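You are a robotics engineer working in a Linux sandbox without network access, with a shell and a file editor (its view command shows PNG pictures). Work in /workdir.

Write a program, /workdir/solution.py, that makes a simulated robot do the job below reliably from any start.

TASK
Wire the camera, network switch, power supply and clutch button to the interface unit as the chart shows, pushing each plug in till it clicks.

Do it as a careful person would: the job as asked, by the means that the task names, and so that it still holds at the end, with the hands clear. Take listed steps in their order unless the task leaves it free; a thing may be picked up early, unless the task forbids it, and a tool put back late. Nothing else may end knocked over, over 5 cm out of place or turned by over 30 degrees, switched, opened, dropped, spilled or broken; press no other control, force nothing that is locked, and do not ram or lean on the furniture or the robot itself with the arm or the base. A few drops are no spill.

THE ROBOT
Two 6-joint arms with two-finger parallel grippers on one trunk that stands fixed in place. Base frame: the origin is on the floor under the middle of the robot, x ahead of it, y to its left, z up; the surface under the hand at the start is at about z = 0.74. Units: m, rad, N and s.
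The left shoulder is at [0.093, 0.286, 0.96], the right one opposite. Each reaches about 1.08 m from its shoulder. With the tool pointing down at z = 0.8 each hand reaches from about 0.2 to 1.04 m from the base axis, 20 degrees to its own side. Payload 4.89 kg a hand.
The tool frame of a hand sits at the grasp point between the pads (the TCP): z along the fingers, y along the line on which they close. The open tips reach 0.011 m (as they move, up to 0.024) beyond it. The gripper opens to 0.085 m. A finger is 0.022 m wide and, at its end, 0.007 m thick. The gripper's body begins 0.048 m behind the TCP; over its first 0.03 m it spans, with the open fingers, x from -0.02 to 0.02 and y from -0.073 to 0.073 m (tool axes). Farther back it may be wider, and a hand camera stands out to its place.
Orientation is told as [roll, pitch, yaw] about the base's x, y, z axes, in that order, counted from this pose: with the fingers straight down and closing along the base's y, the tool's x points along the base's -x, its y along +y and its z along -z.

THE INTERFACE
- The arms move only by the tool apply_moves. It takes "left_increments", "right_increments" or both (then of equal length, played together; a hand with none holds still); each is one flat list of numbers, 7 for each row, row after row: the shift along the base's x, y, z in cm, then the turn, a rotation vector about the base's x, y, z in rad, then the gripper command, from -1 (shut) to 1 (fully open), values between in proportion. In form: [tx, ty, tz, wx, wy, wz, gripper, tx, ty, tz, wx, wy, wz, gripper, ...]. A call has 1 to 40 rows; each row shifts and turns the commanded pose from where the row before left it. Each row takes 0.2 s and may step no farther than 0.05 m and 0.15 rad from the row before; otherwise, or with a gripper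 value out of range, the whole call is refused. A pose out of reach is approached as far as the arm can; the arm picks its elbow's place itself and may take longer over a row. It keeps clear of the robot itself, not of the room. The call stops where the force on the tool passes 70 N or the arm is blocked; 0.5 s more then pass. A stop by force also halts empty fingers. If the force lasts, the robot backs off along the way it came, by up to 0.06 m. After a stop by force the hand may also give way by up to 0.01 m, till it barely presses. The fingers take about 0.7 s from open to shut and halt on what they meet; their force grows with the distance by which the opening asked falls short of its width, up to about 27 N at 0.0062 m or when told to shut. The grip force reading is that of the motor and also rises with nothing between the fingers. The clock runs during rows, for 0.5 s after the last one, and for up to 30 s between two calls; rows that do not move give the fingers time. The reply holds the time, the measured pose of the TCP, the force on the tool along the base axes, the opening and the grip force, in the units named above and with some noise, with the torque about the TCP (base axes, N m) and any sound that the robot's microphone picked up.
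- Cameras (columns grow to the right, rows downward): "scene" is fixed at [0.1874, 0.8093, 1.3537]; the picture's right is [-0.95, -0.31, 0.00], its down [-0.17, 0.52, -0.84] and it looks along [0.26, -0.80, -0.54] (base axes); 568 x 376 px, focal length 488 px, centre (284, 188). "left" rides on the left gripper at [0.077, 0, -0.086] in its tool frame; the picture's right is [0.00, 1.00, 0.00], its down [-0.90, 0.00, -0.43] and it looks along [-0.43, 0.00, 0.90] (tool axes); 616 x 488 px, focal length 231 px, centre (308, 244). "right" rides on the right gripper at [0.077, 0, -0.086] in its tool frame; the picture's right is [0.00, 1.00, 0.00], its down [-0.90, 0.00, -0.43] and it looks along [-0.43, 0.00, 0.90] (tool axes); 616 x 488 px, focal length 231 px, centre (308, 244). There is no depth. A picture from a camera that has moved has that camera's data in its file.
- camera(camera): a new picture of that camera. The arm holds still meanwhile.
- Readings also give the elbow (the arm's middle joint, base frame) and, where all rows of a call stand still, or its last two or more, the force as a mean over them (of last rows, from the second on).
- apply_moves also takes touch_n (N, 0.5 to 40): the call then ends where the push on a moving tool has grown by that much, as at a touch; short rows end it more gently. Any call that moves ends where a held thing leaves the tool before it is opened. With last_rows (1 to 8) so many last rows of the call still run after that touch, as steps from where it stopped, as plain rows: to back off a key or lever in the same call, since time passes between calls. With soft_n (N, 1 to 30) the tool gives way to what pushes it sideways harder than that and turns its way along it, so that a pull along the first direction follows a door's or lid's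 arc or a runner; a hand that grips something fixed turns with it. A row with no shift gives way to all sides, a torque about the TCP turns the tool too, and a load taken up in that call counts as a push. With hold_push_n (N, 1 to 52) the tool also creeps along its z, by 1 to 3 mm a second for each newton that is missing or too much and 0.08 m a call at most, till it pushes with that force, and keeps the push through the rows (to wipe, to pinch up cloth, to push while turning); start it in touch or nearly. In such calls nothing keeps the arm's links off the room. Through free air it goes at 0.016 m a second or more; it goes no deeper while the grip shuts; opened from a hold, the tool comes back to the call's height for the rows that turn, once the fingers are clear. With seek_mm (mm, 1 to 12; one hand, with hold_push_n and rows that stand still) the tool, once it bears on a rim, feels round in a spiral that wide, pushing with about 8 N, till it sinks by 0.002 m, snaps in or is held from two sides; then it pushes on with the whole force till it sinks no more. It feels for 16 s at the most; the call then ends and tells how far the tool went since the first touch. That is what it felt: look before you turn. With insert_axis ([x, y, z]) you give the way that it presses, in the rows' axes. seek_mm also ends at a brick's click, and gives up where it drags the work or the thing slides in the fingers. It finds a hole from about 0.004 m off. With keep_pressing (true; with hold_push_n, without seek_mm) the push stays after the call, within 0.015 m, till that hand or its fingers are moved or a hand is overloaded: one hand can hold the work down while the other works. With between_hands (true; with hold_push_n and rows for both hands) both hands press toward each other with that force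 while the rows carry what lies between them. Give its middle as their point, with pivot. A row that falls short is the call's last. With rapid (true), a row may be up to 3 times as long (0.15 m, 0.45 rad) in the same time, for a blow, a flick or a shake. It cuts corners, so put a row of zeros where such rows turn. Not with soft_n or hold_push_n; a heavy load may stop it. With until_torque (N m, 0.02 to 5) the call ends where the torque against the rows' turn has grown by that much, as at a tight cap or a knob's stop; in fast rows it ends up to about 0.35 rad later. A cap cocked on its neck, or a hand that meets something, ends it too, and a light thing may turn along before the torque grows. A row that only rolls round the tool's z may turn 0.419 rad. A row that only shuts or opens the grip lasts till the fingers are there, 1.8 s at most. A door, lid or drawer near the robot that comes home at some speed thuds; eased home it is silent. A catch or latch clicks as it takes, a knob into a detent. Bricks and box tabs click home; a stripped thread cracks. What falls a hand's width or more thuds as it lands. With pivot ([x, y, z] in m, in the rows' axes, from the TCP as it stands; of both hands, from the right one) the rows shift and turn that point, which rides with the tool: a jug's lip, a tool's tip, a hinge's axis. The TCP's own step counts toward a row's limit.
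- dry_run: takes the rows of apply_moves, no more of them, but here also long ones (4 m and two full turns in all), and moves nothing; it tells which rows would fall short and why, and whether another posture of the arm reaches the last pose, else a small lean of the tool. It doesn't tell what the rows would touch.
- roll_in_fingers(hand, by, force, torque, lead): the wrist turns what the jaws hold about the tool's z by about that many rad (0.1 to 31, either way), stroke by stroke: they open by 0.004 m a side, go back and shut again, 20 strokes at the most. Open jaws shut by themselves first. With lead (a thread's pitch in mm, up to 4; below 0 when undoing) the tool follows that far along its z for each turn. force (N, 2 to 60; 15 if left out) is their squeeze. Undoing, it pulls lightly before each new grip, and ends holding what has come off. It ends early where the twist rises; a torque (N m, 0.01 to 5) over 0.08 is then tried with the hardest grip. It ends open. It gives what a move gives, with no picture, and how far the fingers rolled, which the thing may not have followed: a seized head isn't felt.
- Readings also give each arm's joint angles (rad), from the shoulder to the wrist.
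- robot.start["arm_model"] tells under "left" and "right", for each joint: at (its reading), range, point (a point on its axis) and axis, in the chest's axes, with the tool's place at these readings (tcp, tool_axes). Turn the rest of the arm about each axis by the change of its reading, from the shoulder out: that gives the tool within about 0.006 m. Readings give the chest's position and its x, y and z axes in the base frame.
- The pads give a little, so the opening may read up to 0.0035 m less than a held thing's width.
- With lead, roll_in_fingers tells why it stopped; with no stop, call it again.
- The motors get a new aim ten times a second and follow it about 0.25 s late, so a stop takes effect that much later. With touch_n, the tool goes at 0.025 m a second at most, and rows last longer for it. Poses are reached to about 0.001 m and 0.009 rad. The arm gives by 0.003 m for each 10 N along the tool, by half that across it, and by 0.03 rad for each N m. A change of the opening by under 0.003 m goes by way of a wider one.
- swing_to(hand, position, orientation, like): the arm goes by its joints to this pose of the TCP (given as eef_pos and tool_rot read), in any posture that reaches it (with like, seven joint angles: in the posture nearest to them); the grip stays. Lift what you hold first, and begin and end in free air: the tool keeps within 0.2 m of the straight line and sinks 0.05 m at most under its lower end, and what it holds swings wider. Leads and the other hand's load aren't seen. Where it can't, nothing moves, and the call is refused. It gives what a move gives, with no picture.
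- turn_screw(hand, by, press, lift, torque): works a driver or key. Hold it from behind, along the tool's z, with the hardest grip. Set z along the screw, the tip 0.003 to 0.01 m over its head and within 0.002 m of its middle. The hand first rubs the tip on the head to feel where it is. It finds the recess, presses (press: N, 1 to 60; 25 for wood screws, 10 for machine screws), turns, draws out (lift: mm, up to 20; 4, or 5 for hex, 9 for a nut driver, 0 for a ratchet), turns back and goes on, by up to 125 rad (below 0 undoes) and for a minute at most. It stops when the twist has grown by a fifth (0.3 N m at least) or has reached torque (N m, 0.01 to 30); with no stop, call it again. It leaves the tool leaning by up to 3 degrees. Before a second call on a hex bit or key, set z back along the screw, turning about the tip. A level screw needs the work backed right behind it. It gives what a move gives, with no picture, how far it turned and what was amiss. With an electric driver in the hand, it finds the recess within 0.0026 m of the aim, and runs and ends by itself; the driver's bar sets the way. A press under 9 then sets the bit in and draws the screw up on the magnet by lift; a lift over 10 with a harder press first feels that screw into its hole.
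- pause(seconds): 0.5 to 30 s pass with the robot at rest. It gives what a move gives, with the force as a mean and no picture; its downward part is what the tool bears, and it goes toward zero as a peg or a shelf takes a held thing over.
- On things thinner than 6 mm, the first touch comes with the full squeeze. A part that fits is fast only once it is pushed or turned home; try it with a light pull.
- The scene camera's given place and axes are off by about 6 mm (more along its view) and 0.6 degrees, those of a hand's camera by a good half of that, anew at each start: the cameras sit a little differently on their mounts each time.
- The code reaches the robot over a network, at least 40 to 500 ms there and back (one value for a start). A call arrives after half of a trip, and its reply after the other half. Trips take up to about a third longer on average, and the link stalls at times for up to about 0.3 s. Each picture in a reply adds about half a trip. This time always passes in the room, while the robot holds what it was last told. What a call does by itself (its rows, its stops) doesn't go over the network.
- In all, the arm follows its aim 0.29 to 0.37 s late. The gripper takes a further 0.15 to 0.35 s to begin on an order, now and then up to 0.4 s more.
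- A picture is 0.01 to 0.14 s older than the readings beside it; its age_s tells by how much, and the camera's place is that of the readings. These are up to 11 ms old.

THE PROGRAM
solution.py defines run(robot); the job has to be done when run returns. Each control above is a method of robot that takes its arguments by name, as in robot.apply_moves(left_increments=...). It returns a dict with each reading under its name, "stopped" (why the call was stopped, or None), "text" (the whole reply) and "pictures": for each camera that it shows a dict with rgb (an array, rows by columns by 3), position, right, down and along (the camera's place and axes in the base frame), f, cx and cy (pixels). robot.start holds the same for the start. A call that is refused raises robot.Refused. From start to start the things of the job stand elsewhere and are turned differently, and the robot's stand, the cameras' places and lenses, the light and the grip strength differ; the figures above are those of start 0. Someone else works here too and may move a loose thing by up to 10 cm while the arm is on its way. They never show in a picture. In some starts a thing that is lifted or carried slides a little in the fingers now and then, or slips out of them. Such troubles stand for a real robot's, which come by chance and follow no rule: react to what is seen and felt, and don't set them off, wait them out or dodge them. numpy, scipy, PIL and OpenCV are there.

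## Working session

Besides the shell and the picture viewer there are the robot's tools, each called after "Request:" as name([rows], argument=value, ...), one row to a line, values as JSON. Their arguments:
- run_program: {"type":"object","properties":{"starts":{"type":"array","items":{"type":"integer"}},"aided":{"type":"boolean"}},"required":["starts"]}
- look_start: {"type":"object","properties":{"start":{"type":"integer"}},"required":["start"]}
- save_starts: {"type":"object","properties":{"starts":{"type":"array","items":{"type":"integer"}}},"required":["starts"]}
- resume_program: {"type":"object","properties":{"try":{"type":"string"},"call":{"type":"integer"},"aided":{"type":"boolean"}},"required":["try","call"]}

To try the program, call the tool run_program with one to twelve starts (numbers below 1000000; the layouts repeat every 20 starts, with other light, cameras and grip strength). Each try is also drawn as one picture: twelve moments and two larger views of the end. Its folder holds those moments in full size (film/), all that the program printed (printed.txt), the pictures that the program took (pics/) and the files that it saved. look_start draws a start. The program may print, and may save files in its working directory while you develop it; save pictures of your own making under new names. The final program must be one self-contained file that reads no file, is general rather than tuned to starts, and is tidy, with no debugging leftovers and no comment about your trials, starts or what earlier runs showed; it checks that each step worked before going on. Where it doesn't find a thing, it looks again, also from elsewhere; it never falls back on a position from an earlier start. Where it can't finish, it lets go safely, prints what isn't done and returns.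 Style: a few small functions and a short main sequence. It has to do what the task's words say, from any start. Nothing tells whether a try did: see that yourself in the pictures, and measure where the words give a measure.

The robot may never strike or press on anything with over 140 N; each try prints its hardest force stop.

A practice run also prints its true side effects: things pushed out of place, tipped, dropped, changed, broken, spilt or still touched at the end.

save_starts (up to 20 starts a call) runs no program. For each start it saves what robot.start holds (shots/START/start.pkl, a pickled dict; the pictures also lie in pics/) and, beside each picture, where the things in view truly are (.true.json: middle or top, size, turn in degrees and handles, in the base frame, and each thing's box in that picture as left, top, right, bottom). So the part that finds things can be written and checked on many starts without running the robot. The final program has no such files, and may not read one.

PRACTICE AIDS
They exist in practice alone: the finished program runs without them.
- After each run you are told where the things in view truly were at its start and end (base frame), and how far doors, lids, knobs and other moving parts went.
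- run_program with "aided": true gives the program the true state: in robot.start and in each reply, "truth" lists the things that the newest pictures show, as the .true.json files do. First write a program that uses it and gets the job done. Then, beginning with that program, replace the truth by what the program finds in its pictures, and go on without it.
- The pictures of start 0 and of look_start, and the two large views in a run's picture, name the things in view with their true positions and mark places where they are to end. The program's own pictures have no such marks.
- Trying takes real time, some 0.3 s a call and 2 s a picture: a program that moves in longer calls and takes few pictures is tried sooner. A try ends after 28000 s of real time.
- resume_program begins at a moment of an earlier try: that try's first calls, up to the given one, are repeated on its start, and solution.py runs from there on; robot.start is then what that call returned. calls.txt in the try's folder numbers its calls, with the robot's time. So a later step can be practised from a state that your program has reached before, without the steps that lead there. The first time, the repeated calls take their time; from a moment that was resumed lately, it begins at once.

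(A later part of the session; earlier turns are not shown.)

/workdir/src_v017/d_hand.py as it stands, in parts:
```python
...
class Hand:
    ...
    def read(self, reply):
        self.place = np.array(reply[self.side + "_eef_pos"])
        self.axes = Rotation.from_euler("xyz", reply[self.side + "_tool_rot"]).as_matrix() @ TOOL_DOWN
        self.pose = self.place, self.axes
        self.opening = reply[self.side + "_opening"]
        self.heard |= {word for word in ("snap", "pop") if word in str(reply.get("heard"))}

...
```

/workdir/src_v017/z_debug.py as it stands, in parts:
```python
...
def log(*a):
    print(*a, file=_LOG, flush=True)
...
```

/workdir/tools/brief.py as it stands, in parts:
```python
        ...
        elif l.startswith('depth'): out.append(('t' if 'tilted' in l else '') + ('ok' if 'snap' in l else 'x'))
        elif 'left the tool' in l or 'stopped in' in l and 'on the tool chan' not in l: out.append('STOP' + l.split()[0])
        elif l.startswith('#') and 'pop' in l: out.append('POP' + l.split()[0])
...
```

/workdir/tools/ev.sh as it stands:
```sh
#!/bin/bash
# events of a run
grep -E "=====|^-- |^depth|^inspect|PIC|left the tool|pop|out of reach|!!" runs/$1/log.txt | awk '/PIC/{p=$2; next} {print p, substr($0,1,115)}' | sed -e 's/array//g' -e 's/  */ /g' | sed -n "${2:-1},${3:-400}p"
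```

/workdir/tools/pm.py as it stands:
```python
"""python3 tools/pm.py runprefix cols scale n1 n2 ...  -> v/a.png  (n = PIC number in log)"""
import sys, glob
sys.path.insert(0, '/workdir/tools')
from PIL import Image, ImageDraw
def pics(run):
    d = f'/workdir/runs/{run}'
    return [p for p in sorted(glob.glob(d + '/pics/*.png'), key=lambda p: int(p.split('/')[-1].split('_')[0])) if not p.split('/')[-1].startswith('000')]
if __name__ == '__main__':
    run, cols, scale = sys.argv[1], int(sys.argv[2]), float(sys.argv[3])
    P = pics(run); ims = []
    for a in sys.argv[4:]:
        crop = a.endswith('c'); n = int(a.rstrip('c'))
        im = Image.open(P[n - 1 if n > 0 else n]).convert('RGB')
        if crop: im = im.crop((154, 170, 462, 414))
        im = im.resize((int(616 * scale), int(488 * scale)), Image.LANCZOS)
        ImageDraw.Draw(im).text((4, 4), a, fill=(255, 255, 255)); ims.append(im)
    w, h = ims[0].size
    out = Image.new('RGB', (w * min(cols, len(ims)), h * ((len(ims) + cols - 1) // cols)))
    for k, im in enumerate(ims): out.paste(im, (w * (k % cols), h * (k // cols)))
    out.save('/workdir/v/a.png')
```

View /workdir/v/a.png

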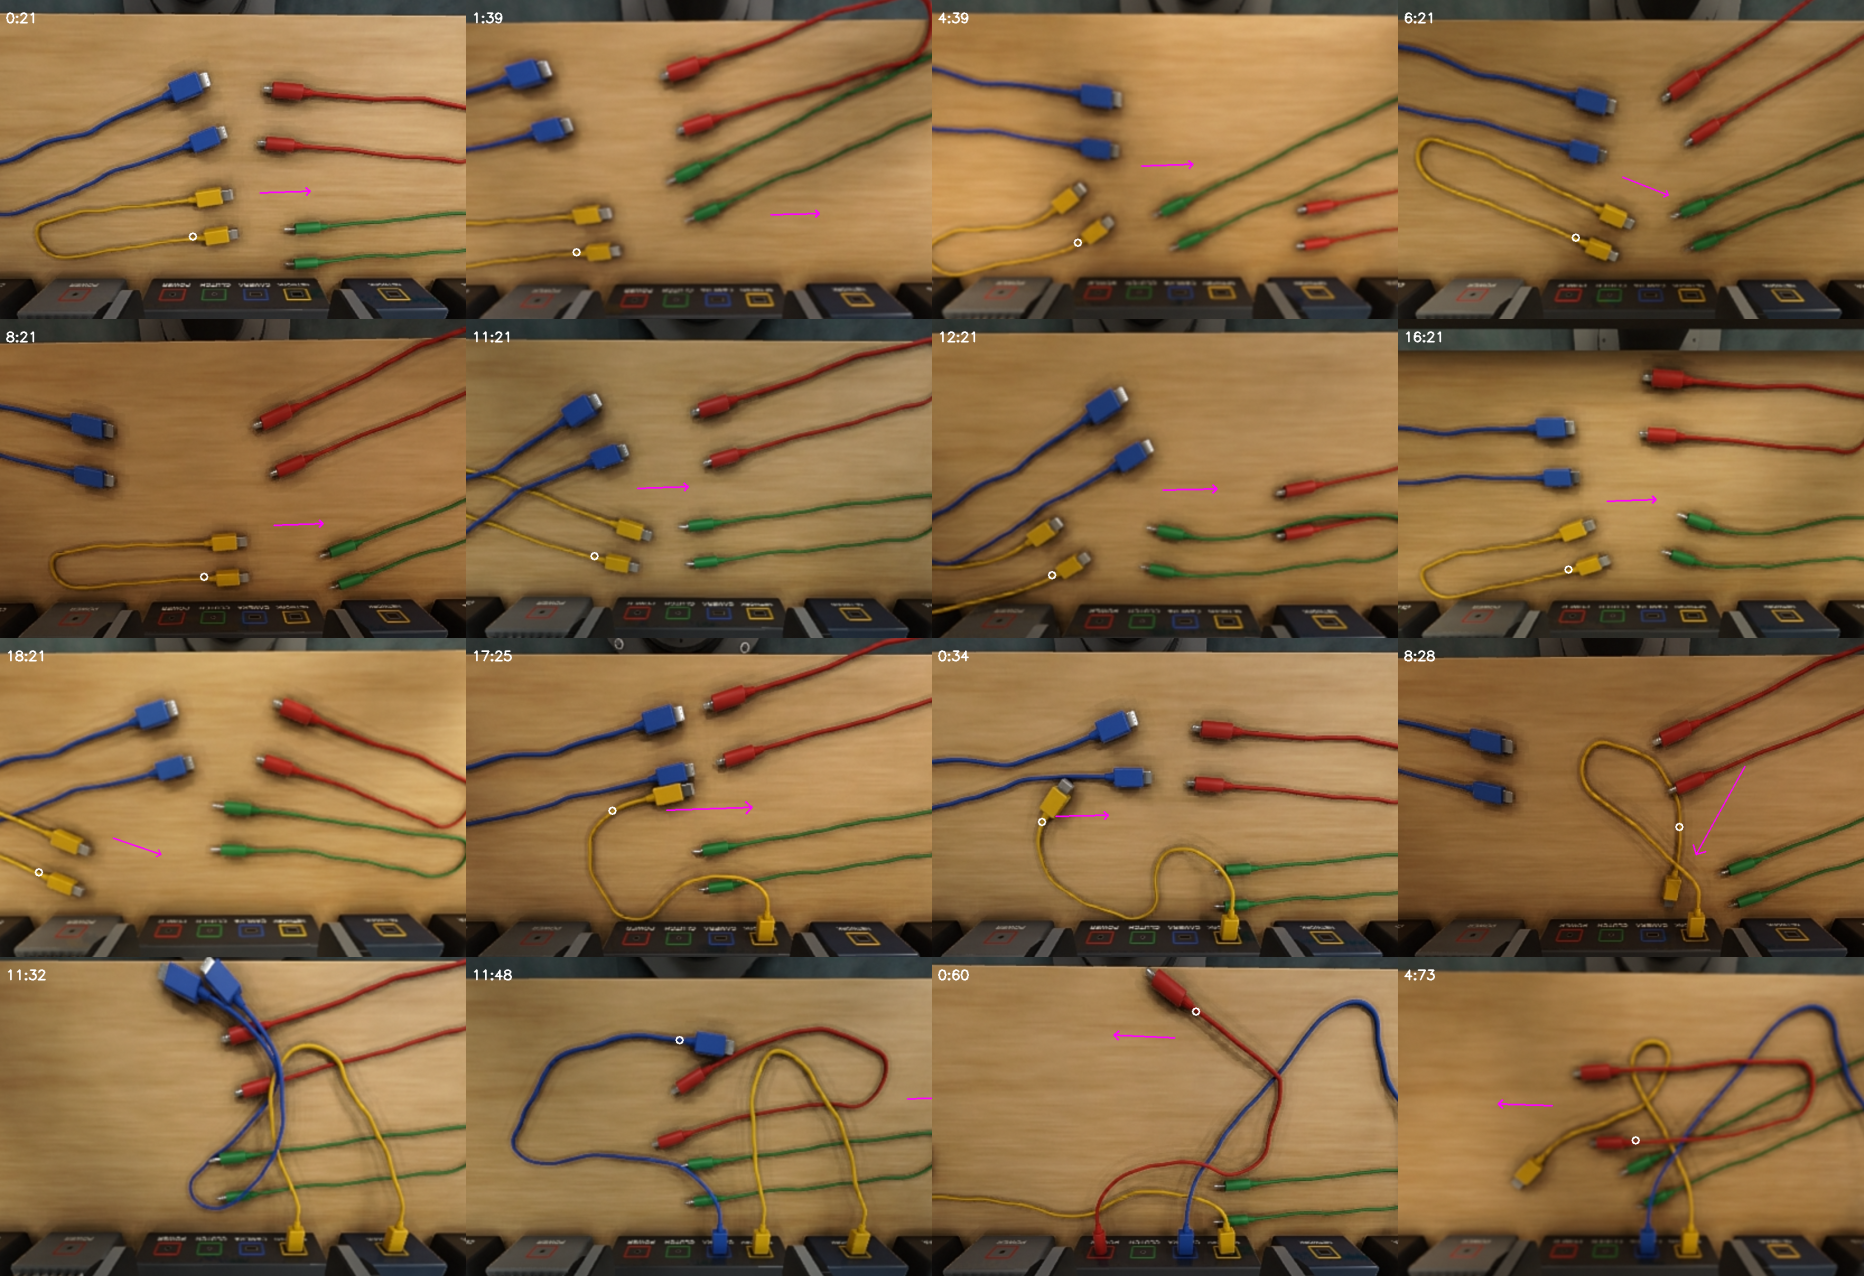

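Request:
run_program(starts=[0,2,4,5,9,10,11,12,13,14,15,17], aided=true)

```text
start 0: the program ran to its end; ended at 798 s after 379 calls; force stops 0; side effects: none; picture: runs/018_start0/film.png
truly, at the start (base frame, m): blue lead middle [0.416, -0.094, 0.743]; blue plug middle [0.387, 0.067, 0.747], turned 19.0 degrees; blue plug middle [0.339, 0.05, 0.747], turned 19.0 degrees; yellow lead middle [0.495, -0.057, 0.743]; yellow plug middle [0.499, 0.079, 0.747], turned 9.0 degrees; yellow plug middle [0.449, 0.071, 0.747], turned 9.0 degrees; red lead middle [0.376, 0.281, 0.743]; red plug middle [0.391, 0.148, 0.747], turned 176.0 degrees; red plug middle [0.341, 0.151, 0.747], turned 176.0 degrees; green lead middle [0.5, 0.353, 0.743]; green plug middle [0.539, 0.192, 0.747], turned -175.0 degrees; green plug middle [0.489, 0.187, 0.747], turned -175.0 degrees
truly, at the end (base frame, m): blue lead middle [0.407, 0.27, 0.756]; blue plug middle [0.549, 0.127, 0.78], turned -92.0 degrees; blue plug middle [0.549, 0.424, 0.781], turned -87.0 degrees; yellow lead middle [0.423, 0.244, 0.759]; yellow plug middle [0.551, 0.178, 0.78], turned -90.0 degrees; yellow plug middle [0.551, 0.3, 0.78], turned -90.0 degrees; red lead middle [0.422, -0.038, 0.758]; red plug middle [0.549, 0.022, 0.781], turned -91.0 degrees; red plug middle [0.55, -0.1, 0.78], turned -90.0 degrees; green lead middle [0.408, -0.07, 0.757]; green plug middle [0.552, 0.074, 0.78], turned -90.0 degrees; green plug middle [0.552, -0.225, 0.78], turned -91.0 degrees; toothed slide middle [0.375, -0.651, 0.76], turned -90.0 degrees; new pinion middle [0.4, -0.55, 0.751], turned -90.0 degrees; thumb nut middle [0.53, -0.54, 0.747], turned -90.0 degrees; thumb nut middle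 [0.53, -0.48, 0.747], turned -90.0 degrees
Not plugged: set()

start 2: the program ran to its end; ended at 1054 s after 457 calls; force stops 0; side effects: none; picture: runs/018_start2/film.png
truly, at the start (base frame, m): blue lead middle [0.484, -0.334, 0.743]; blue plug middle [0.427, -0.18, 0.747], turned 28.0 degrees; blue plug middle [0.384, -0.206, 0.747], turned 30.0 degrees; yellow lead middle [0.473, -0.318, 0.745]; yellow plug middle [0.572, -0.225, 0.747], turned -33.0 degrees; yellow plug middle [0.531, -0.195, 0.747], turned -37.0 degrees; red lead middle [0.425, 0.108, 0.743]; red plug middle [0.423, -0.025, 0.747], turned 169.0 degrees; red plug middle [0.374, -0.015, 0.747], turned 168.0 degrees; green lead middle [0.568, 0.072, 0.743]; green plug middle [0.55, -0.097, 0.747], turned 146.0 degrees; green plug middle [0.509, -0.068, 0.747], turned 146.0 degrees; thumb nut middle [0.58, -0.68, 0.747], turned -90.0 degrees; wiring chart middle [0.878, -0.285, 0.873], turned -95.0 degrees; gear cover middle [0.68, -0.69, 0.76], turned -90.0 degrees
truly, at the end (base frame, m): blue lead middle [0.457, 0.073, 0.756]; blue plug middle [0.598, -0.073, 0.78], turned -93.0 degrees; blue plug middle [0.599, 0.225, 0.78], turned -89.0 degrees; yellow lead middle [0.473, 0.041, 0.759]; yellow plug middle [0.601, -0.022, 0.78], turned -91.0 degrees; yellow plug middle [0.601, 0.1, 0.78], turned -90.0 degrees; red lead middle [0.475, -0.252, 0.759]; red plug middle [0.6, -0.3, 0.78], turned 90.0 degrees; red plug middle [0.6, -0.178, 0.78], turned 91.0 degrees; green lead middle [0.462, -0.29, 0.758]; green plug middle [0.602, -0.126, 0.78], turned -90.0 degrees; green plug middle [0.602, -0.425, 0.78], turned -90.0 degrees; new pinion middle [0.45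, -0.75, 0.751], turned -90.0 degrees; thumb nut middle [0.58, -0.68, 0.747], turned -90.0 degrees; thumb nut middle [0.58, -0.74, 0.747], turned -90.0 degrees; toothed slide middle [0.425, -0.851, 0.76], turned -90.0 degrees
Not plugged: set()

start 4: the program ran to its end; ended at 573 s after 287 calls; force stops 0; side effects: none; picture: runs/018_start4/film.png
truly, at the start (base frame, m): blue lead middle [0.352, -0.326, 0.743]; blue plug middle [0.397, -0.17, 0.747], turned -7.0 degrees; blue plug middle [0.347, -0.163, 0.747], turned -7.0 degrees; yellow lead middle [0.521, -0.317, 0.743]; yellow plug middle [0.495, -0.181, 0.747], turned 36.0 degrees; yellow plug middle [0.454, -0.21, 0.747], turned 36.0 degrees; red lead middle [0.463, 0.225, 0.743]; red plug middle [0.512, 0.101, 0.747], turned -169.0 degrees; red plug middle [0.463, 0.092, 0.747], turned -169.0 degrees; green lead middle [0.414, 0.073, 0.743]; green plug middle [0.509, -0.064, 0.747], turned -154.0 degrees; green plug middle [0.464, -0.086, 0.747], turned -154.0 degrees; wiring chart middle [0.838, -0.219, 0.873], turned -83.0 degrees; gear cover middle [0.63, -0.69, 0.76], turned -90.0 degrees; thumb nut middle [0.53, -0.68, 0.747], turned -90.0 degrees
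truly, at the end (base frame, m): blue lead middle [0.408, 0.076, 0.754]; blue plug middle [0.549, -0.074, 0.78], turned -90.0 degrees; blue plug middle [0.549, 0.225, 0.78], turned -90.0 degrees; yellow lead middle [0.424, 0.052, 0.757]; yellow plug middle [0.551, -0.022, 0.78], turned -90.0 degrees; yellow plug middle [0.552, 0.1, 0.78], turned -90.0 degrees; red lead middle [0.422, -0.242, 0.76]; red plug middle [0.549, -0.178, 0.781], turned -90.0 degrees; red plug middle [0.55, -0.3, 0.78], turned -90.0 degrees; green lead middle [0.407, -0.27, 0.755]; green plug middle [0.552, -0.126, 0.78], turned -90.0 degrees; green plug middle [0.552, -0.425, 0.78], turned -90.0 degrees; thumb nut middle [0.53, -0.68, 0.747], turned -90.0 degrees; new pinion middle [0.4, -0.75, 0.751], turned -90.0 degrees; thumb nut middle [0.53, -0.74, 0.747], turned -90.0 degrees; gear cover middle [0.63, -0.69, 0.76], turned -90.0 degrees
Not plugged: set()

start 5: the program ran to its end; ended at 1373 s after 609 calls; force stops 0; side effects: none; picture: runs/018_start5/film.png
truly, at the start (base frame, m): blue lead middle [0.366, -0.222, 0.743]; blue plug middle [0.425, -0.069, 0.747], turned -12.0 degrees; blue plug middle [0.376, -0.059, 0.747], turned -12.0 degrees; yellow lead middle [0.557, -0.173, 0.743]; yellow plug middle [0.541, -0.037, 0.747], turned 22.0 degrees; yellow plug middle [0.494, -0.056, 0.747], turned 22.0 degrees; red lead middle [0.377, 0.229, 0.743]; red plug middle [0.414, 0.1, 0.747], turned -175.0 degrees; red plug middle [0.364, 0.095, 0.747], turned -175.0 degrees; green lead middle [0.446, 0.396, 0.743]; green plug middle [0.558, 0.274, 0.747], turned -146.0 degrees; green plug middle [0.516, 0.246, 0.747], turned -146.0 degrees; thumb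 nut middle [0.58, -0.48, 0.747], turned -90.0 degrees; gear cover middle [0.68, -0.49, 0.76], turned -90.0 degrees; wiring chart middle [0.912, 0.025, 0.873], turned -91.0 degrees
truly, at the end (base frame, m): blue lead middle [0.39, 0.063, 0.676]; blue plug middle [0.599, 0.126, 0.779], turned -90.0 degrees; yellow lead middle [0.494, 0.231, 0.764]; yellow plug middle [0.601, 0.178, 0.78], turned -90.0 degrees; yellow plug middle [0.601, 0.3, 0.78], turned -90.0 degrees; red lead middle [0.472, -0.037, 0.758]; red plug middle [0.599, 0.022, 0.78], turned -91.0 degrees; red plug middle [0.6, -0.1, 0.78], turned -90.0 degrees; green lead middle [0.457, -0.072, 0.756]; green plug middle [0.602, 0.074, 0.78], turned -90.0 degrees; green plug middle [0.602, -0.225, 0.78], turned -91.0 degrees; toothed slide middle [0.425, -0.651, 0.76], turned -90.0 degrees; new pinion middle [0.45, -0.55, 0.751], turned -90.0 degrees; thumb nut middle [0.58, -0.54, 0.747], turned -90.0 degrees; toothed slide middle [0.435, -0.769, 0.76], turned 90.0 degrees; thumb nut middle [0.58, -0.48, 0.747], turned -90.0 degrees
Not plugged: {('blue', 'device')}

start 9: the program ran to its end; ended at 834 s after 398 calls; force stops 0; side effects: none; picture: runs/018_start9/film.png
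truly, at the start (base frame, m): blue lead middle [0.372, -0.302, 0.743]; blue plug middle [0.376, -0.139, 0.747], turned 8.0 degrees; blue plug middle [0.326, -0.146, 0.747], turned 8.0 degrees; yellow lead middle [0.469, -0.38, 0.743]; yellow plug middle [0.516, -0.253, 0.747], turned -10.0 degrees; yellow plug middle [0.467, -0.244, 0.747], turned -10.0 degrees; red lead middle [0.367, 0.155, 0.743]; red plug middle [0.388, 0.023, 0.747], turned 178.0 degrees; red plug middle [0.338, 0.024, 0.747], turned 178.0 degrees; green lead middle [0.491, 0.181, 0.743]; green plug middle [0.524, 0.014, 0.747], turned 166.0 degrees; green plug middle [0.475, 0.026, 0.747], turned 166.0 degrees; wiring chart middle [0.853, -0.114, 0.873], turned -95.0 degrees
truly, at the end (base frame, m): blue lead middle [0.409, 0.075, 0.754]; blue plug middle [0.549, -0.074, 0.78], turned -91.0 degrees; blue plug middle [0.549, 0.225, 0.78], turned -90.0 degrees; yellow lead middle [0.424, 0.027, 0.758]; yellow plug middle [0.551, -0.022, 0.78], turned -90.0 degrees; yellow plug middle [0.551, 0.1, 0.78], turned -90.0 degrees; red lead middle [0.422, -0.237, 0.757]; red plug middle [0.549, -0.178, 0.78], turned -90.0 degrees; red plug middle [0.55, -0.3, 0.78], turned -90.0 degrees; green lead middle [0.408, -0.283, 0.755]; green plug middle [0.552, -0.126, 0.78], turned -90.0 degrees; green plug middle [0.552, -0.425, 0.78], turned -90.0 degrees; thumb nut middle [0.53, -0.68, 0.747], turned -90.0 degrees; new pinion middle [0.4, -0.75, 0.751], turned -90.0 degrees; thumb nut middle [0.53, -0.74, 0.747], turned -90.0 degrees; gear cover middle [0.63, -0.69, 0.76], turned -90.0 degrees
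Not plugged: set()

start 10: the program ran to its end; ended at 643 s after 319 calls; force stops 0; side effects: none; picture: runs/018_start10/film.png
truly, at the start (base frame, m): blue lead middle [0.383, -0.303, 0.743]; blue plug middle [0.438, -0.149, 0.747], turned -17.0 degrees; blue plug middle [0.389, -0.14, 0.747], turned -9.0 degrees; yellow lead middle [0.474, -0.259, 0.743]; yellow plug middle [0.548, -0.14, 0.747], turned -26.0 degrees; yellow plug middle [0.491, -0.128, 0.747], turned -21.0 degrees; red lead middle [0.396, 0.117, 0.743]; red plug middle [0.409, -0.016, 0.747], turned 175.0 degrees; red plug middle [0.36, -0.012, 0.747], turned 175.0 degrees; green lead middle [0.511, 0.236, 0.743]; green plug middle [0.546, 0.074, 0.747], turned -176.0 degrees; green plug middle [0.496, 0.07, 0.747], turned -176.0 degrees; thumb nut middle [0.58, -0.63, 0.747], turned -90.0 degrees; gear cover middle [0.68, -0.64, 0.76], turned -90.0 degrees; wiring chart middle [0.878, -0.089, 0.873], turned -92.0 degrees; thumb nut middle [0.58, -0.69, 0.747], turned -90.0 degrees
truly, at the end (base frame, m): blue lead middle [0.458, 0.121, 0.755]; blue plug middle [0.599, -0.024, 0.78], turned -91.0 degrees; blue plug middle [0.599, 0.274, 0.78], turned -89.0 degrees; yellow lead middle [0.472, 0.085, 0.76]; yellow plug middle [0.601, 0.028, 0.78], turned -90.0 degrees; yellow plug middle [0.601, 0.149, 0.78], turned -89.0 degrees; red lead middle [0.472, -0.186, 0.758]; red plug middle [0.6, -0.128, 0.78], turned -90.0 degrees; red plug middle [0.6, -0.25, 0.78], turned -90.0 degrees; green lead middle [0.456, -0.221, 0.757]; green plug middle [0.601, -0.076, 0.78], turned -90.0 degrees; green plug middle [0.602, -0.375, 0.78], turned -90.0 degrees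; new pinion middle [0.45, -0.7, 0.751], turned -90.0 degrees; thumb nut middle [0.58, -0.63, 0.747], turned -90.0 degrees; toothed slide middle [0.425, -0.801, 0.76], turned -90.0 degrees; thumb nut middle [0.58, -0.69, 0.747], turned -90.0 degrees
Not plugged: set()

start 11: the program ran to its end; ended at 787 s after 367 calls; force stops 0; side effects: none; picture: runs/018_start11/film.png
truly, at the start (base frame, m): blue lead middle [0.527, -0.259, 0.744]; blue plug middle [0.482, -0.101, 0.747], turned 17.0 degrees; blue plug middle [0.44, -0.123, 0.747], turned 26.0 degrees; yellow lead middle [0.544, -0.219, 0.743]; yellow plug middle [0.611, -0.104, 0.747], turned -13.0 degrees; yellow plug middle [0.565, -0.083, 0.747], turned -19.0 degrees; red lead middle [0.424, 0.147, 0.743]; red plug middle [0.483, 0.027, 0.747], turned -165.0 degrees; red plug middle [0.435, 0.014, 0.747], turned -165.0 degrees; green lead middle [0.563, 0.166, 0.743]; green plug middle [0.609, 0.007, 0.747], turned -173.0 degrees; green plug middle [0.559, 0.001, 0.747], turned -173.0 degrees; wiring chart middle [0.961, -0.133, 0.873], turned -90.0 degrees
truly, at the end (base frame, m): blue lead middle [0.508, 0.175, 0.754]; blue plug middle [0.649, 0.026, 0.779], turned -91.0 degrees; blue plug middle [0.648, 0.324, 0.781], turned -87.0 degrees; yellow lead middle [0.525, 0.113, 0.764]; yellow plug middle [0.651, 0.078, 0.78], turned -90.0 degrees; yellow plug middle [0.651, 0.199, 0.78], turned -88.0 degrees; red lead middle [0.522, -0.132, 0.759]; red plug middle [0.649, -0.078, 0.781], turned -91.0 degrees; red plug middle [0.65, -0.2, 0.78], turned -90.0 degrees; green lead middle [0.508, -0.163, 0.755]; green plug middle [0.652, -0.026, 0.78], turned -90.0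 degrees; green plug middle [0.652, -0.325, 0.779], turned -90.0 degrees; new pinion middle [0.5, -0.65, 0.751], turned -90.0 degrees; toothed slide middle [0.475, -0.751, 0.76], turned -90.0 degrees; thumb nut middle [0.63, -0.58, 0.747], turned -90.0 degrees; thumb nut middle [0.63, -0.64, 0.747], turned -90.0 degrees
Not plugged: set()

start 12: the program ran to its end; ended at 1084 s after 504 calls; force stops 0; side effects: none; picture: runs/018_start12/film.png
truly, at the start (base frame, m): blue lead middle [0.435, -0.139, 0.743]; blue plug middle [0.382, 0.016, 0.747], turned 28.0 degrees; blue plug middle [0.338, -0.008, 0.747], turned 28.0 degrees; yellow lead middle [0.529, -0.2, 0.75]; yellow plug middle [0.506, -0.064, 0.747], turned 31.0 degrees; yellow plug middle [0.463, -0.09, 0.747], turned 31.0 degrees; red lead middle [0.414, 0.329, 0.743]; red plug middle [0.463, 0.205, 0.747], turned -169.0 degrees; red plug middle [0.414, 0.196, 0.747], turned -169.0 degrees; green lead middle [0.484, 0.212, 0.743]; green plug middle [0.512, 0.045, 0.747], turned 168.0 degrees; green plug middle [0.463, 0.055, 0.747], turned 168.0 degrees; wiring chart middle [0.82, -0.091, 0.873], turned -89.0 degrees
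truly, at the end (base frame, m): blue lead middle [0.408, 0.225, 0.753]; blue plug middle [0.549, 0.077, 0.78], turned -93.0 degrees; blue plug middle [0.549, 0.375, 0.779], turned -90.0 degrees; yellow lead middle [0.435, 0.193, 0.763]; yellow plug middle [0.551, 0.25, 0.781], turned -90.0 degrees; yellow plug middle [0.551, 0.128, 0.78], turned -91.0 degrees; red lead middle [0.423, -0.076, 0.761]; red plug middle [0.549, -0.027, 0.779], turned -90.0 degrees; red plug middle [0.55, -0.15, 0.78], turned -90.0 degrees; green lead middle [0.413, -0.134, 0.753]; green plug middle [0.552, 0.024, 0.78], turned -90.0 degrees; green plug middle [0.552, -0.275, 0.78], turned -91.0 degrees; new pinion middle [0.4, -0.6, 0.751], turned -90.0 degrees; toothed slide middle [0.375, -0.701, 0.76], turned -90.0 degrees; thumb nut middle [0.53, -0.59, 0.747], turned -90.0 degrees; thumb nut middle [0.53, -0.53, 0.747], turned -90.0 degrees
Not plugged: set()

start 13: the program ran to its end; ended at 701 s after 337 calls; force stops 0; side effects: none; picture: runs/018_start13/film.png
truly, at the start (base frame, m): blue lead middle [0.382, -0.087, 0.743]; blue plug middle [0.407, 0.074, 0.747], turned 0.0 degrees; blue plug middle [0.357, 0.074, 0.747], turned 0.0 degrees; yellow lead middle [0.545, -0.183, 0.743]; yellow plug middle [0.569, -0.05, 0.747], turned 0.0 degrees; yellow plug middle [0.519, -0.05, 0.747], turned 0.0 degrees; red lead middle [0.439, 0.385, 0.743]; red plug middle [0.447, 0.251, 0.747], turned 173.0 degrees; red plug middle [0.397, 0.257, 0.747], turned 173.0 degrees; green lead middle [0.553, 0.423, 0.743]; green plug middle [0.552, 0.253, 0.747], turned 154.0 degrees; green plug middle [0.507, 0.276, 0.747], turned 154.0 degrees; wiring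 chart middle [0.873, -0.046, 0.873], turned -100.0 degrees
truly, at the end (base frame, m): blue lead middle [0.457, 0.275, 0.756]; blue plug middle [0.599, 0.126, 0.78], turned -92.0 degrees; blue plug middle [0.599, 0.424, 0.78], turned -88.0 degrees; yellow lead middle [0.473, 0.227, 0.757]; yellow plug middle [0.601, 0.178, 0.78], turned -90.0 degrees; yellow plug middle [0.601, 0.3, 0.779], turned -89.0 degrees; red lead middle [0.472, -0.036, 0.757]; red plug middle [0.6, 0.022, 0.78], turned -90.0 degrees; red plug middle [0.6, -0.1, 0.78], turned -90.0 degrees; green lead middle [0.458, -0.085, 0.756]; green plug middle [0.602, 0.074, 0.78], turned -90.0 degrees; green plug middle [0.602, -0.225, 0.78], turned -90.0 degrees; toothed slide middle [0.425, -0.651, 0.76], turned -90.0 degrees; new pinion middle [0.45, -0.55, 0.751], turned -90.0 degrees; thumb nut middle [0.58, -0.54, 0.747], turned -90.0 degrees; toothed slide middle [0.435, -0.769, 0.76], turned 90.0 degrees
Not plugged: set()

start 14: the program ran to its end; ended at 750 s after 349 calls; force stops 0; side effects: none; picture: runs/018_start14/film.png
truly, at the start (base frame, m): blue lead middle [0.406, -0.269, 0.742]; blue plug middle [0.472, -0.12, 0.747], turned -15.0 degrees; blue plug middle [0.424, -0.107, 0.747], turned -15.0 degrees; yellow lead middle [0.593, -0.291, 0.743]; yellow plug middle [0.603, -0.156, 0.747], turned 7.0 degrees; yellow plug middle [0.553, -0.161, 0.747], turned 7.0 degrees; red lead middle [0.503, 0.283, 0.743]; red plug middle [0.508, 0.15, 0.747], turned 172.0 degrees; red plug middle [0.459, 0.157, 0.747], turned 172.0 degrees; green lead middle [0.597, 0.232, 0.743]; green plug middle [0.608, 0.063, 0.747], turned 156.0 degrees; green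 plug middle [0.562, 0.084, 0.747], turned 156.0 degrees
truly, at the end (base frame, m): blue lead middle [0.508, 0.175, 0.756]; blue plug middle [0.649, 0.026, 0.78], turned -90.0 degrees; blue plug middle [0.649, 0.324, 0.78], turned -89.0 degrees; yellow lead middle [0.523, 0.137, 0.757]; yellow plug middle [0.651, 0.078, 0.78], turned -90.0 degrees; yellow plug middle [0.651, 0.2, 0.78], turned -90.0 degrees; red lead middle [0.522, -0.134, 0.758]; red plug middle [0.65, -0.078, 0.78], turned -91.0 degrees; red plug middle [0.65, -0.2, 0.78], turned -90.0 degrees; green lead middle [0.508, -0.185, 0.756]; green plug middle [0.652, -0.026, 0.78], turned -90.0 degrees; green plug middle [0.652, -0.325, 0.78], turned -90.0 degrees; new pinion middle [0.5, -0.65, 0.751], turned -90.0 degrees; toothed slide middle [0.475, -0.751, 0.76], turned -90.0 degrees; thumb nut middle [0.63, -0.58, 0.747], turned -90.0 degrees; thumb nut middle [0.63, -0.64, 0.747], turned -90.0 degrees
Not plugged: set()

start 15: the program ran to its end; ended at 748 s after 323 calls; force stops 0; side effects: none; picture: runs/018_start15/film.png
truly, at the start (base frame, m): blue lead middle [0.499, -0.113, 0.743]; blue plug middle [0.467, 0.051, 0.747], turned 39.0 degrees; blue plug middle [0.428, 0.02, 0.747], turned 39.0 degrees; yellow lead middle [0.62, -0.165, 0.743]; yellow plug middle [0.599, -0.028, 0.747], turned 28.0 degrees; yellow plug middle [0.555, -0.052, 0.747], turned 28.0 degrees; red lead middle [0.416, 0.282, 0.743]; red plug middle [0.486, 0.168, 0.747], turned -159.0 degrees; red plug middle [0.439, 0.15, 0.747], turned -159.0 degrees; green lead middle [0.54, 0.35, 0.743]; green plug middle [0.608, 0.198, 0.747], turned -165.0 degrees; green plug middle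 [0.56, 0.185, 0.747], turned -165.0 degrees
truly, at the end (base frame, m): blue lead middle [0.509, 0.285, 0.756]; blue plug middle [0.649, 0.126, 0.78], turned -90.0 degrees; blue plug middle [0.649, 0.425, 0.78], turned -90.0 degrees; yellow lead middle [0.524, 0.247, 0.756]; yellow plug middle [0.651, 0.178, 0.78], turned -90.0 degrees; yellow plug middle [0.651, 0.3, 0.78], turned -90.0 degrees; red lead middle [0.523, -0.033, 0.758]; red plug middle [0.65, 0.022, 0.78], turned -90.0 degrees; red plug middle [0.65, -0.1, 0.78], turned -90.0 degrees; green lead middle [0.507, -0.071, 0.757]; green plug middle [0.652, 0.074, 0.78], turned -91.0 degrees; green plug middle [0.652, -0.225, 0.78], turned -90.0 degrees; toothed slide middle [0.475, -0.651, 0.76], turned -90.0 degrees; new pinion middle [0.5, -0.55, 0.751], turned -90.0 degrees; toothed slide middle [0.485, -0.769, 0.76], turned 90.0 degrees; thumb nut middle [0.63, -0.54, 0.747], turned -90.0 degrees
Not plugged: set()

start 17: the program ran to its end; ended at 631 s after 311 calls; force stops 0; side effects: none; picture: runs/018_start17/film.png
truly, at the start (base frame, m): blue lead middle [0.44, -0.143, 0.743]; blue plug middle [0.431, 0.02, 0.747], turned 13.0 degrees; blue plug middle [0.382, 0.01, 0.747], turned 14.0 degrees; yellow lead middle [0.518, -0.18, 0.743]; yellow plug middle [0.544, -0.043, 0.747], turned -3.0 degrees; yellow plug middle [0.498, -0.052, 0.747], turned 1.0 degrees; red lead middle [0.354, 0.209, 0.742]; red plug middle [0.413, 0.089, 0.747], turned -164.0 degrees; red plug middle [0.365, 0.076, 0.747], turned -164.0 degrees; green lead middle [0.509, 0.231, 0.743]; green plug middle [0.561, 0.074, 0.747], turned -170.0 degrees; green plug middle [0.511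, 0.065, 0.747], turned -170.0 degrees; wiring chart middle [0.879, 0.033, 0.873], turned -93.0 degrees
truly, at the end (base frame, m): blue lead middle [0.457, 0.224, 0.755]; blue plug middle [0.598, 0.076, 0.78], turned -91.0 degrees; blue plug middle [0.599, 0.374, 0.779], turned -89.0 degrees; yellow lead middle [0.473, 0.18, 0.757]; yellow plug middle [0.601, 0.128, 0.78], turned -90.0 degrees; yellow plug middle [0.6, 0.25, 0.78], turned -90.0 degrees; red lead middle [0.472, -0.084, 0.763]; red plug middle [0.599, -0.028, 0.781], turned -93.0 degrees; red plug middle [0.6, -0.15, 0.78], turned -89.0 degrees; green lead middle [0.458, -0.113, 0.756]; green plug middle [0.602, 0.024, 0.78], turned -90.0 degrees; green plug middle [0.602, -0.275, 0.78], turned -90.0 degrees; new pinion middle [0.45, -0.6, 0.751], turned -90.0 degrees; toothed slide middle [0.425, -0.701, 0.76], turned -90.0 degrees; thumb nut middle [0.58, -0.59, 0.747], turned -90.0 degrees; thumb nut middle [0.58, -0.53, 0.747], turned -90.0 degrees
Not plugged: set()
```

```bash
cd /workdir && cp -r src src_v018 && sed -i "s/ or 'stopped in' in l and 'on the tool chan' not in l/ or 'stopped in' in l and 'the force on the tool' not in l and 'touch_n' not in l/" tools/brief.py && python3 tools/brief.py 018
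```

```text
0 |Y: Bu21 d Pu24 STOP#82 ok Bd28 d Pd31 STOP#124 ok |B: Pu35 STOP#148 ok Pd39 STOP#171 ok |R: L Pu47 STOP#215 ok Bd51 d Pd54 ok |G: L Pu62 STOP#304 x tok Pd66 STOP#330 x tx tx tx Pd70 ok
2 |Y: Pu21 Bu25 d0 Bd26 d Pu29 STOP#110 ok Pd33 STOP#136 ok |B: Bu37 d Pu40 STOP#177 ok Pd44 STOP#201 ok |R: L Pu52 STOP#253 ok Bd56 d Pd59 STOP#295 ok |G: L Bu67 d Pu70 STOP#365 x tx tok Pd74 x Bd78 d Pd81 STOP#444 x tok
4 |Y: Pu21 STOP#67 ok Pd25 ok |B: Pu29 ok Pd33 ok |R: L Pu41 STOP#183 ok Pd45 ok |G: L Pu53 STOP#253 x tok Pd57 ok
5 |Y: Pu21 STOP#65 ok Pd25 STOP#87 ok |B: Pu29 STOP#109 ok lost35 R0 lost40 R0 lost45 R0 lost50 R0 lost55 R0 lost60 R0 lost65 R0 lost70 R0 lost75 R0 |R: Pu78 STOP#241 ok Bd82 d Pd85 ok |G: L Bu93 d Pu96 x tx tx Pu100 ok Bd104 d Pd107 STOP#424 x tx tx tx Pd111 STOP#468 x tok |B: lost120 R0 lost125 R0 lost130 R0 lost135 R0 lost140 R0 lost145 R0 lost150 R0 lost155 R0 lost160 R0 lost165 R0
9 |Y: Bu21 d Pu24 STOP#82 ok Bd28 d Pd31 ok |B: Pu35 STOP#144 ok Pd39 ok |R: L Pu47 ok Pd51 ok |G: L Pu59 STOP#281 ok Pd63 x Bd67 d Pd70 x tx tx tx Pd74 ok
10 |Y: Pu21 STOP#67 ok Bd25 d Pd28 STOP#108 ok |B: Pu32 STOP#135 ok Pd36 STOP#161 ok |R: L Pu44 STOP#206 ok Pd48 ok |G: L Pu56 STOP#281 x tok Pd60 ok
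11 |Y: Bu21 d Pu24 ok Pd28 ok |B: Bu32 d0 Bd33 d0 L Pu38 STOP#158 ok Bd42 d Pd45 STOP#199 ok |R: lost51 L Pu56 STOP#252 x tok Pd60 ok |G: L Pu68 x tx tok Pd72 ok
12 |Y: Bu21 d Bu24 d Pu27 Pu30 ok Bd34 d Pd37 Pd40 Pd43 Pd46 Pd49 |B: Bu52 d Pu55 STOP#213 ok Pd59 ok |R: L Bu67 d Pu70 STOP#300 ok Pd74 ok |G: L Bu82 d Pu85 STOP#384 x tx tok Bd89 d Pd92 x tx Pd96 ok |Y: Pd103 ok
13 |Y: Bu21 d Pu24 STOP#81 ok Bd28 d Pd31 ok |B: Pu35 STOP#144 ok Pd39 STOP#167 ok |R: L Pu47 ok Pd51 ok |G: L Bu59 d Pu62 STOP#299 x tok Pd66 ok
14 |Y: Bu21 d Pu24 ok Bd28 d Pd31 ok |B: Pu35 ok Pd39 ok |R: L Pu47 STOP#219 x tx tok Pd51 ok |G: L Bu59 d Pu62 STOP#313 x tok Pd66 STOP#338 ok
15 |Y: Bu21 d Pu24 STOP#82 ok Bd28 d Pd31 STOP#122 ok |B: Pu35 ok Pd39 ok |R: L! L! Pu49 ok Pd53 ok |G: L Pu61 STOP#282 x tx tok Pd65 ok
17 |Y: Pu21 STOP#64 ok Bd25 d Pd28 STOP#107 ok |B: Pu32 STOP#133 x tok Pd36 STOP#160 ok |R: Pu40 ok Bd44 d Pd47 ok |G: L Pu55 ok Pd59 ok
```

```bash
cd /workdir && python3 - <<'E'
import re
s=open('tools/brief.py').read()
s=s.replace("elif 'left the tool' in l or 'stopped in' in l and 'the force on the tool' not in l and 'touch_n' not in l: out.append('STOP' + l.split()[0])","elif l.startswith('#') and ('left the' in l or 'stopped in' in l and 'touch_n' not in l): out.append('STOP' + l.split()[0])")
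open('tools/brief.py','w').write(s)
E
grep -n "STOP" tools/brief.py; grep -E "^#(82|124) " runs/018_start0/log.txt; cat > tools/ins.sh <<'E'
#!/bin/bash
for d in runs/$1_start*; do awk -v d=${d##*start} '/^=====/{k=$3} /\?fit/{f=$0; sub(/.*yaw [-0-9]+ pitch/,"pitch",f); sub(/ z \[.*/,"",f); sub(/\] yaw.*true/,"]",f); c=$2} /^slip/{printf "\n%s %s %s %s | slip %.4f", d, c, substr(k,2,1), f, $2} /^depth/{g=$0; sub(/.*\[/,"",g); sub(/\].*/,"",g); split(g,v," "); printf " [%s%.0f,%.0f,%.0f%s]", ($2=="tilted"?"t"substr($3,1,4)" ":""), v[1]*1000,v[2]*1000,v[3]*1000, ($0 ~ /snap/ ? " ok":"")}' $d/log.txt; done | sed -e 's/  */ /g'
E
chmod +x tools/ins.sh; tools/ins.sh 018 | grep -E "green|\[t|[0-9]\] *$|slip [0-9.]+$" | cut -c1-200
```

```text
19:        elif l.startswith('#') and ('left the' in l or 'stopped in' in l and 'touch_n' not in l): out.append('STOP' + l.split()[0])
#82 t166/201 l n4 [0.5448, 0.1783, 0.8004] [-0.007, -0.05, -0.007] F [-7.84, -0.24, 0.33] op 0.0179 {'hold_push_n': 18, 'seek_mm': 5, 'insert_axis': [1, 0, 0]} the left tool went since the first touch: [0.0133, -0.0008, -0.0026] heard: snap stopped in row 4 (left hand): it sank and bears again, or is held from two sides; the commanded pose is now th
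#124 t260/305 l n4 [0.5469, 0.2998, 0.799] [0.011, -0.075, 0.008] F [-6.65, -1.97, -0.21] op 0.018 {'hold_push_n': 18, 'seek_mm': 5, 'insert_axis': [1, 0, 0]} the left tool went since the first touch: [0.0099, -0.0009, 0.0003] heard: snap stopped in row 4 (left hand): it sank and bears again, or is held from two sides; the commanded pose is now th
0 green u pitch 3.6 m 0.89 ERR [1.1 0.9 1.6] tilt 83 | slip 0.0047 [9,0,6] [t0.1 14,0,3 ok]
0 green d pitch 11.1 m 0.88 ERR [1.6 0.3 0.7] tilt 90 | slip 0.0057 [8,-0,6] [t0.1 8,-0,3] [t0.1 7,-0,1] [t-0.1 10,-0,4]
0 green d pitch -0.6 m 0.90 ERR [ 1. 0.4 -1.1] tilt 87 | slip 0.0015 [14,-0,0 ok]
10 green u pitch -3.9 m 0.90 ERR [ 1.1 0.8 -1.6] tilt 83 | slip 0.0019 [9,-0,2] [t0.1 12,0,-1 ok]
10 green d pitch 0.7 m 0.90 ERR [-0.7 -0.1 1. ] tilt 90 | slip 0.0004 [13,0,0 ok]
11 red u pitch -1.3 m 0.90 ERR [ 2.7 0.1 -0.7] tilt 85 | slip 0.0022 [11,0,4] [t0.1 10,0,2 ok]
11 green u pitch 2.7 m 0.87 ERR [3.6 0. 0.6] tilt 77 | slip 0.0052 [4,2,6] [t0.1 9,-0,4] [t0.1 14,0,1 ok]
11 green d pitch 0.8 m 0.92 ERR [ 0.8 -0.5 0.5] tilt 93 | slip 0.0012 [14,0,-1 ok]
12 green u pitch 3.2 m 0.90 ERR [ 1.2 -0.6 1.9] tilt 83 | slip 0.0046 [9,-0,6] [t0.1 10,-1,4] [t0.1 12,-0,1 ok]
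12 green d pitch 7.0 m 0.87 ERR [ 3.7 -0.4 0.2] tilt 78 | slip 0.0068 [5,-3,5] [t0.1 3,-3,1]
12 green d pitch -10.7 m 0.88 ERR [ 2.2 0.2 -1.4] tilt 74 | slip 0.0038 [16,0,1 ok]
13 green u pitch -2.6 m 0.88 ERR [ 1.2 0.7 -0.6] tilt 86 | slip 0.0015 [11,0,2] [t0.1 14,0,-1 ok]
13 green d pitch -1.3 m 0.91 ERR [-0.2 0. 0.7] tilt 90 | slip 0.0003 [14,0,0 ok]
14 red u pitch 4.1 m 0.89 ERR [ 1. -0.3 -0.1] tilt 85 | slip 0.0027 [8,1,4] [t0.1 8,1,2] [t0.1 9,1,-1 ok]
14 green u pitch -9.8 m 0.90 ERR [ 1.9 -0.4 -2.6] tilt 73 | slip 0.0045 [15,-1,3] [t0.1 16,-1,-0 ok]
14 green d pitch 1.1 m 0.91 ERR [-0.3 -0.4 0.9] tilt 90 | slip 0.0009 [14,-0,1 ok]
15 green u pitch 1.9 m 0.90 ERR [ 2.4 0.8 -0.3] tilt 82 | slip 0.0029 [9,1,3] [t0.1 9,1,-0] [t0.1 12,1,-3 ok]
15 green d pitch 0.1 m 0.89 ERR [0.4 0.8 0.8] tilt 90 | slip 0.0011 [14,-0,0 ok]
17 blue u pitch 11.0 m 0.91 ERR [ 0.5 -0.9 1.2] tilt 92 | slip 0.0048 [7,1,5] [t0.1 8,1,2 ok]
17 green u pitch -8.4 m 0.91 ERR [ 2.2 -0.4 -2. ] tilt 76 | slip 0.0038 [17,0,0 ok]
17 green d pitch 1.6 m 0.89 ERR [ 0.5 -0.7 0.2] tilt 90 | slip 0.0012 [14,1,-0 ok]
2 yellow u pitch -3.5 m 0.66 ERR [ 3.6 -0.3 -2.4] tilt 90 | slip 0.0056
2 green u pitch -2.9 m 0.91 ERR [ 2.7 0.6 -2. ] tilt 82 | slip 0.0022 [9,0,3] [t0.1 9,0,0] [t0.1 12,0,-3 ok]
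2 green d pitch 18.0 m 0.87 ERR [0.4 0.1 3.3] tilt 91 | slip 0.0118 [2,-2,6]
2 green d pitch -2.7 m 0.92 ERR [ 0.8 0.2 -1.1] tilt 86 | slip 0.0015 [10,0,2] [t0.1 13,0,-1 ok]
4 green u pitch -3.9 m 0.91 ERR [ 0.8 0.1 -0. ] tilt 85 | slip 0.0008 [10,-1,2] [t0.1 14,-0,-1 ok]
4 green d pitch -0.8 m 0.91 ERR [-0.4 0.4 1.8] tilt 90 | slip 0.0011 [14,-0,-0 ok]
5 green u pitch 4.3 m 0.86 ERR [2.7 0.7 1. ] tilt 75 | slip 0.0063 [6,-3,5] [t0.1 3,-3,2] [t0.1 1,-4,-1]
5 green u pitch -14.7 m 0.88 ERR [ 2.7 0.2 -2.7] tilt 69 | slip 0.0059 [17,0,1 ok]
5 green d pitch 8.1 m 0.89 ERR [1.7 0.1 1.4] tilt 85 | slip 0.0069 [10,-0,9] [t0.1 9,-0,6] [t0.1 7,-0,4] [t-0.1 11,-0,8]
5 green d pitch -2.5 m 0.89 ERR [ 0.9 -0.4 -0.1] tilt 86 | slip 0.0007 [11,0,2] [t0.1 13,0,-1 ok]
9 green u pitch -6.5 m 0.88 ERR [ 1.1 0.4 -1.2] tilt 79 | slip 0.0021 [16,-0,1 ok]
9 green d pitch 15.0 m 0.90 ERR [0. 0.6 3.9] tilt 90 | slip 0.0104 [2,-2,5]
9 green d pitch 7.3 m 0.86 ERR [ 1. -0. 2.9] tilt 80 | slip 0.0075 [4,-2,5] [t0.1 10,-3,3] [t0.1 16,-3,1] [t-0.2 20,-4,5]
9 green d pitch -10.7 m 0.90 ERR [ 0.6 0.9 -1.3] tilt 75 | slip 0.0035 [16,-0,0 ok]
```

```bash
cd /workdir && python3 tools/pm.py 018_start5 3 0.9 28 29 31 32 36 37; tools/ev.sh 018_start5 8 20
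```

```text
PIC29 ===== ('blue', 'unit') ('left', ([1.3611, 0.1 , 0. ]))
PIC31 depth [ 0.009 -0.0002 0.0008] {'snap'}
PIC35 ===== found blue 0 of 1
PIC36 -- traced from socket 1 (([0.5908, 0.1258, 0.743 ]), np.float64(0.0))
PIC36 -- no way 0
PIC40 ===== found blue 0 of 1
PIC41 -- traced from socket 1 (([0.5909, 0.1259, 0.743 ]), np.float64(0.0))
PIC41 -- no way 0
PIC45 ===== found blue 0 of 1
PIC46 -- traced from socket 1 (([0.5911, 0.1258, 0.743 ]), np.float64(0.0))
PIC46 -- no way 0
PIC50 ===== found blue 0 of 1
PIC51 -- traced from socket 1 (([0.5912, 0.1253, 0.743 ]), np.float64(0.0))
```

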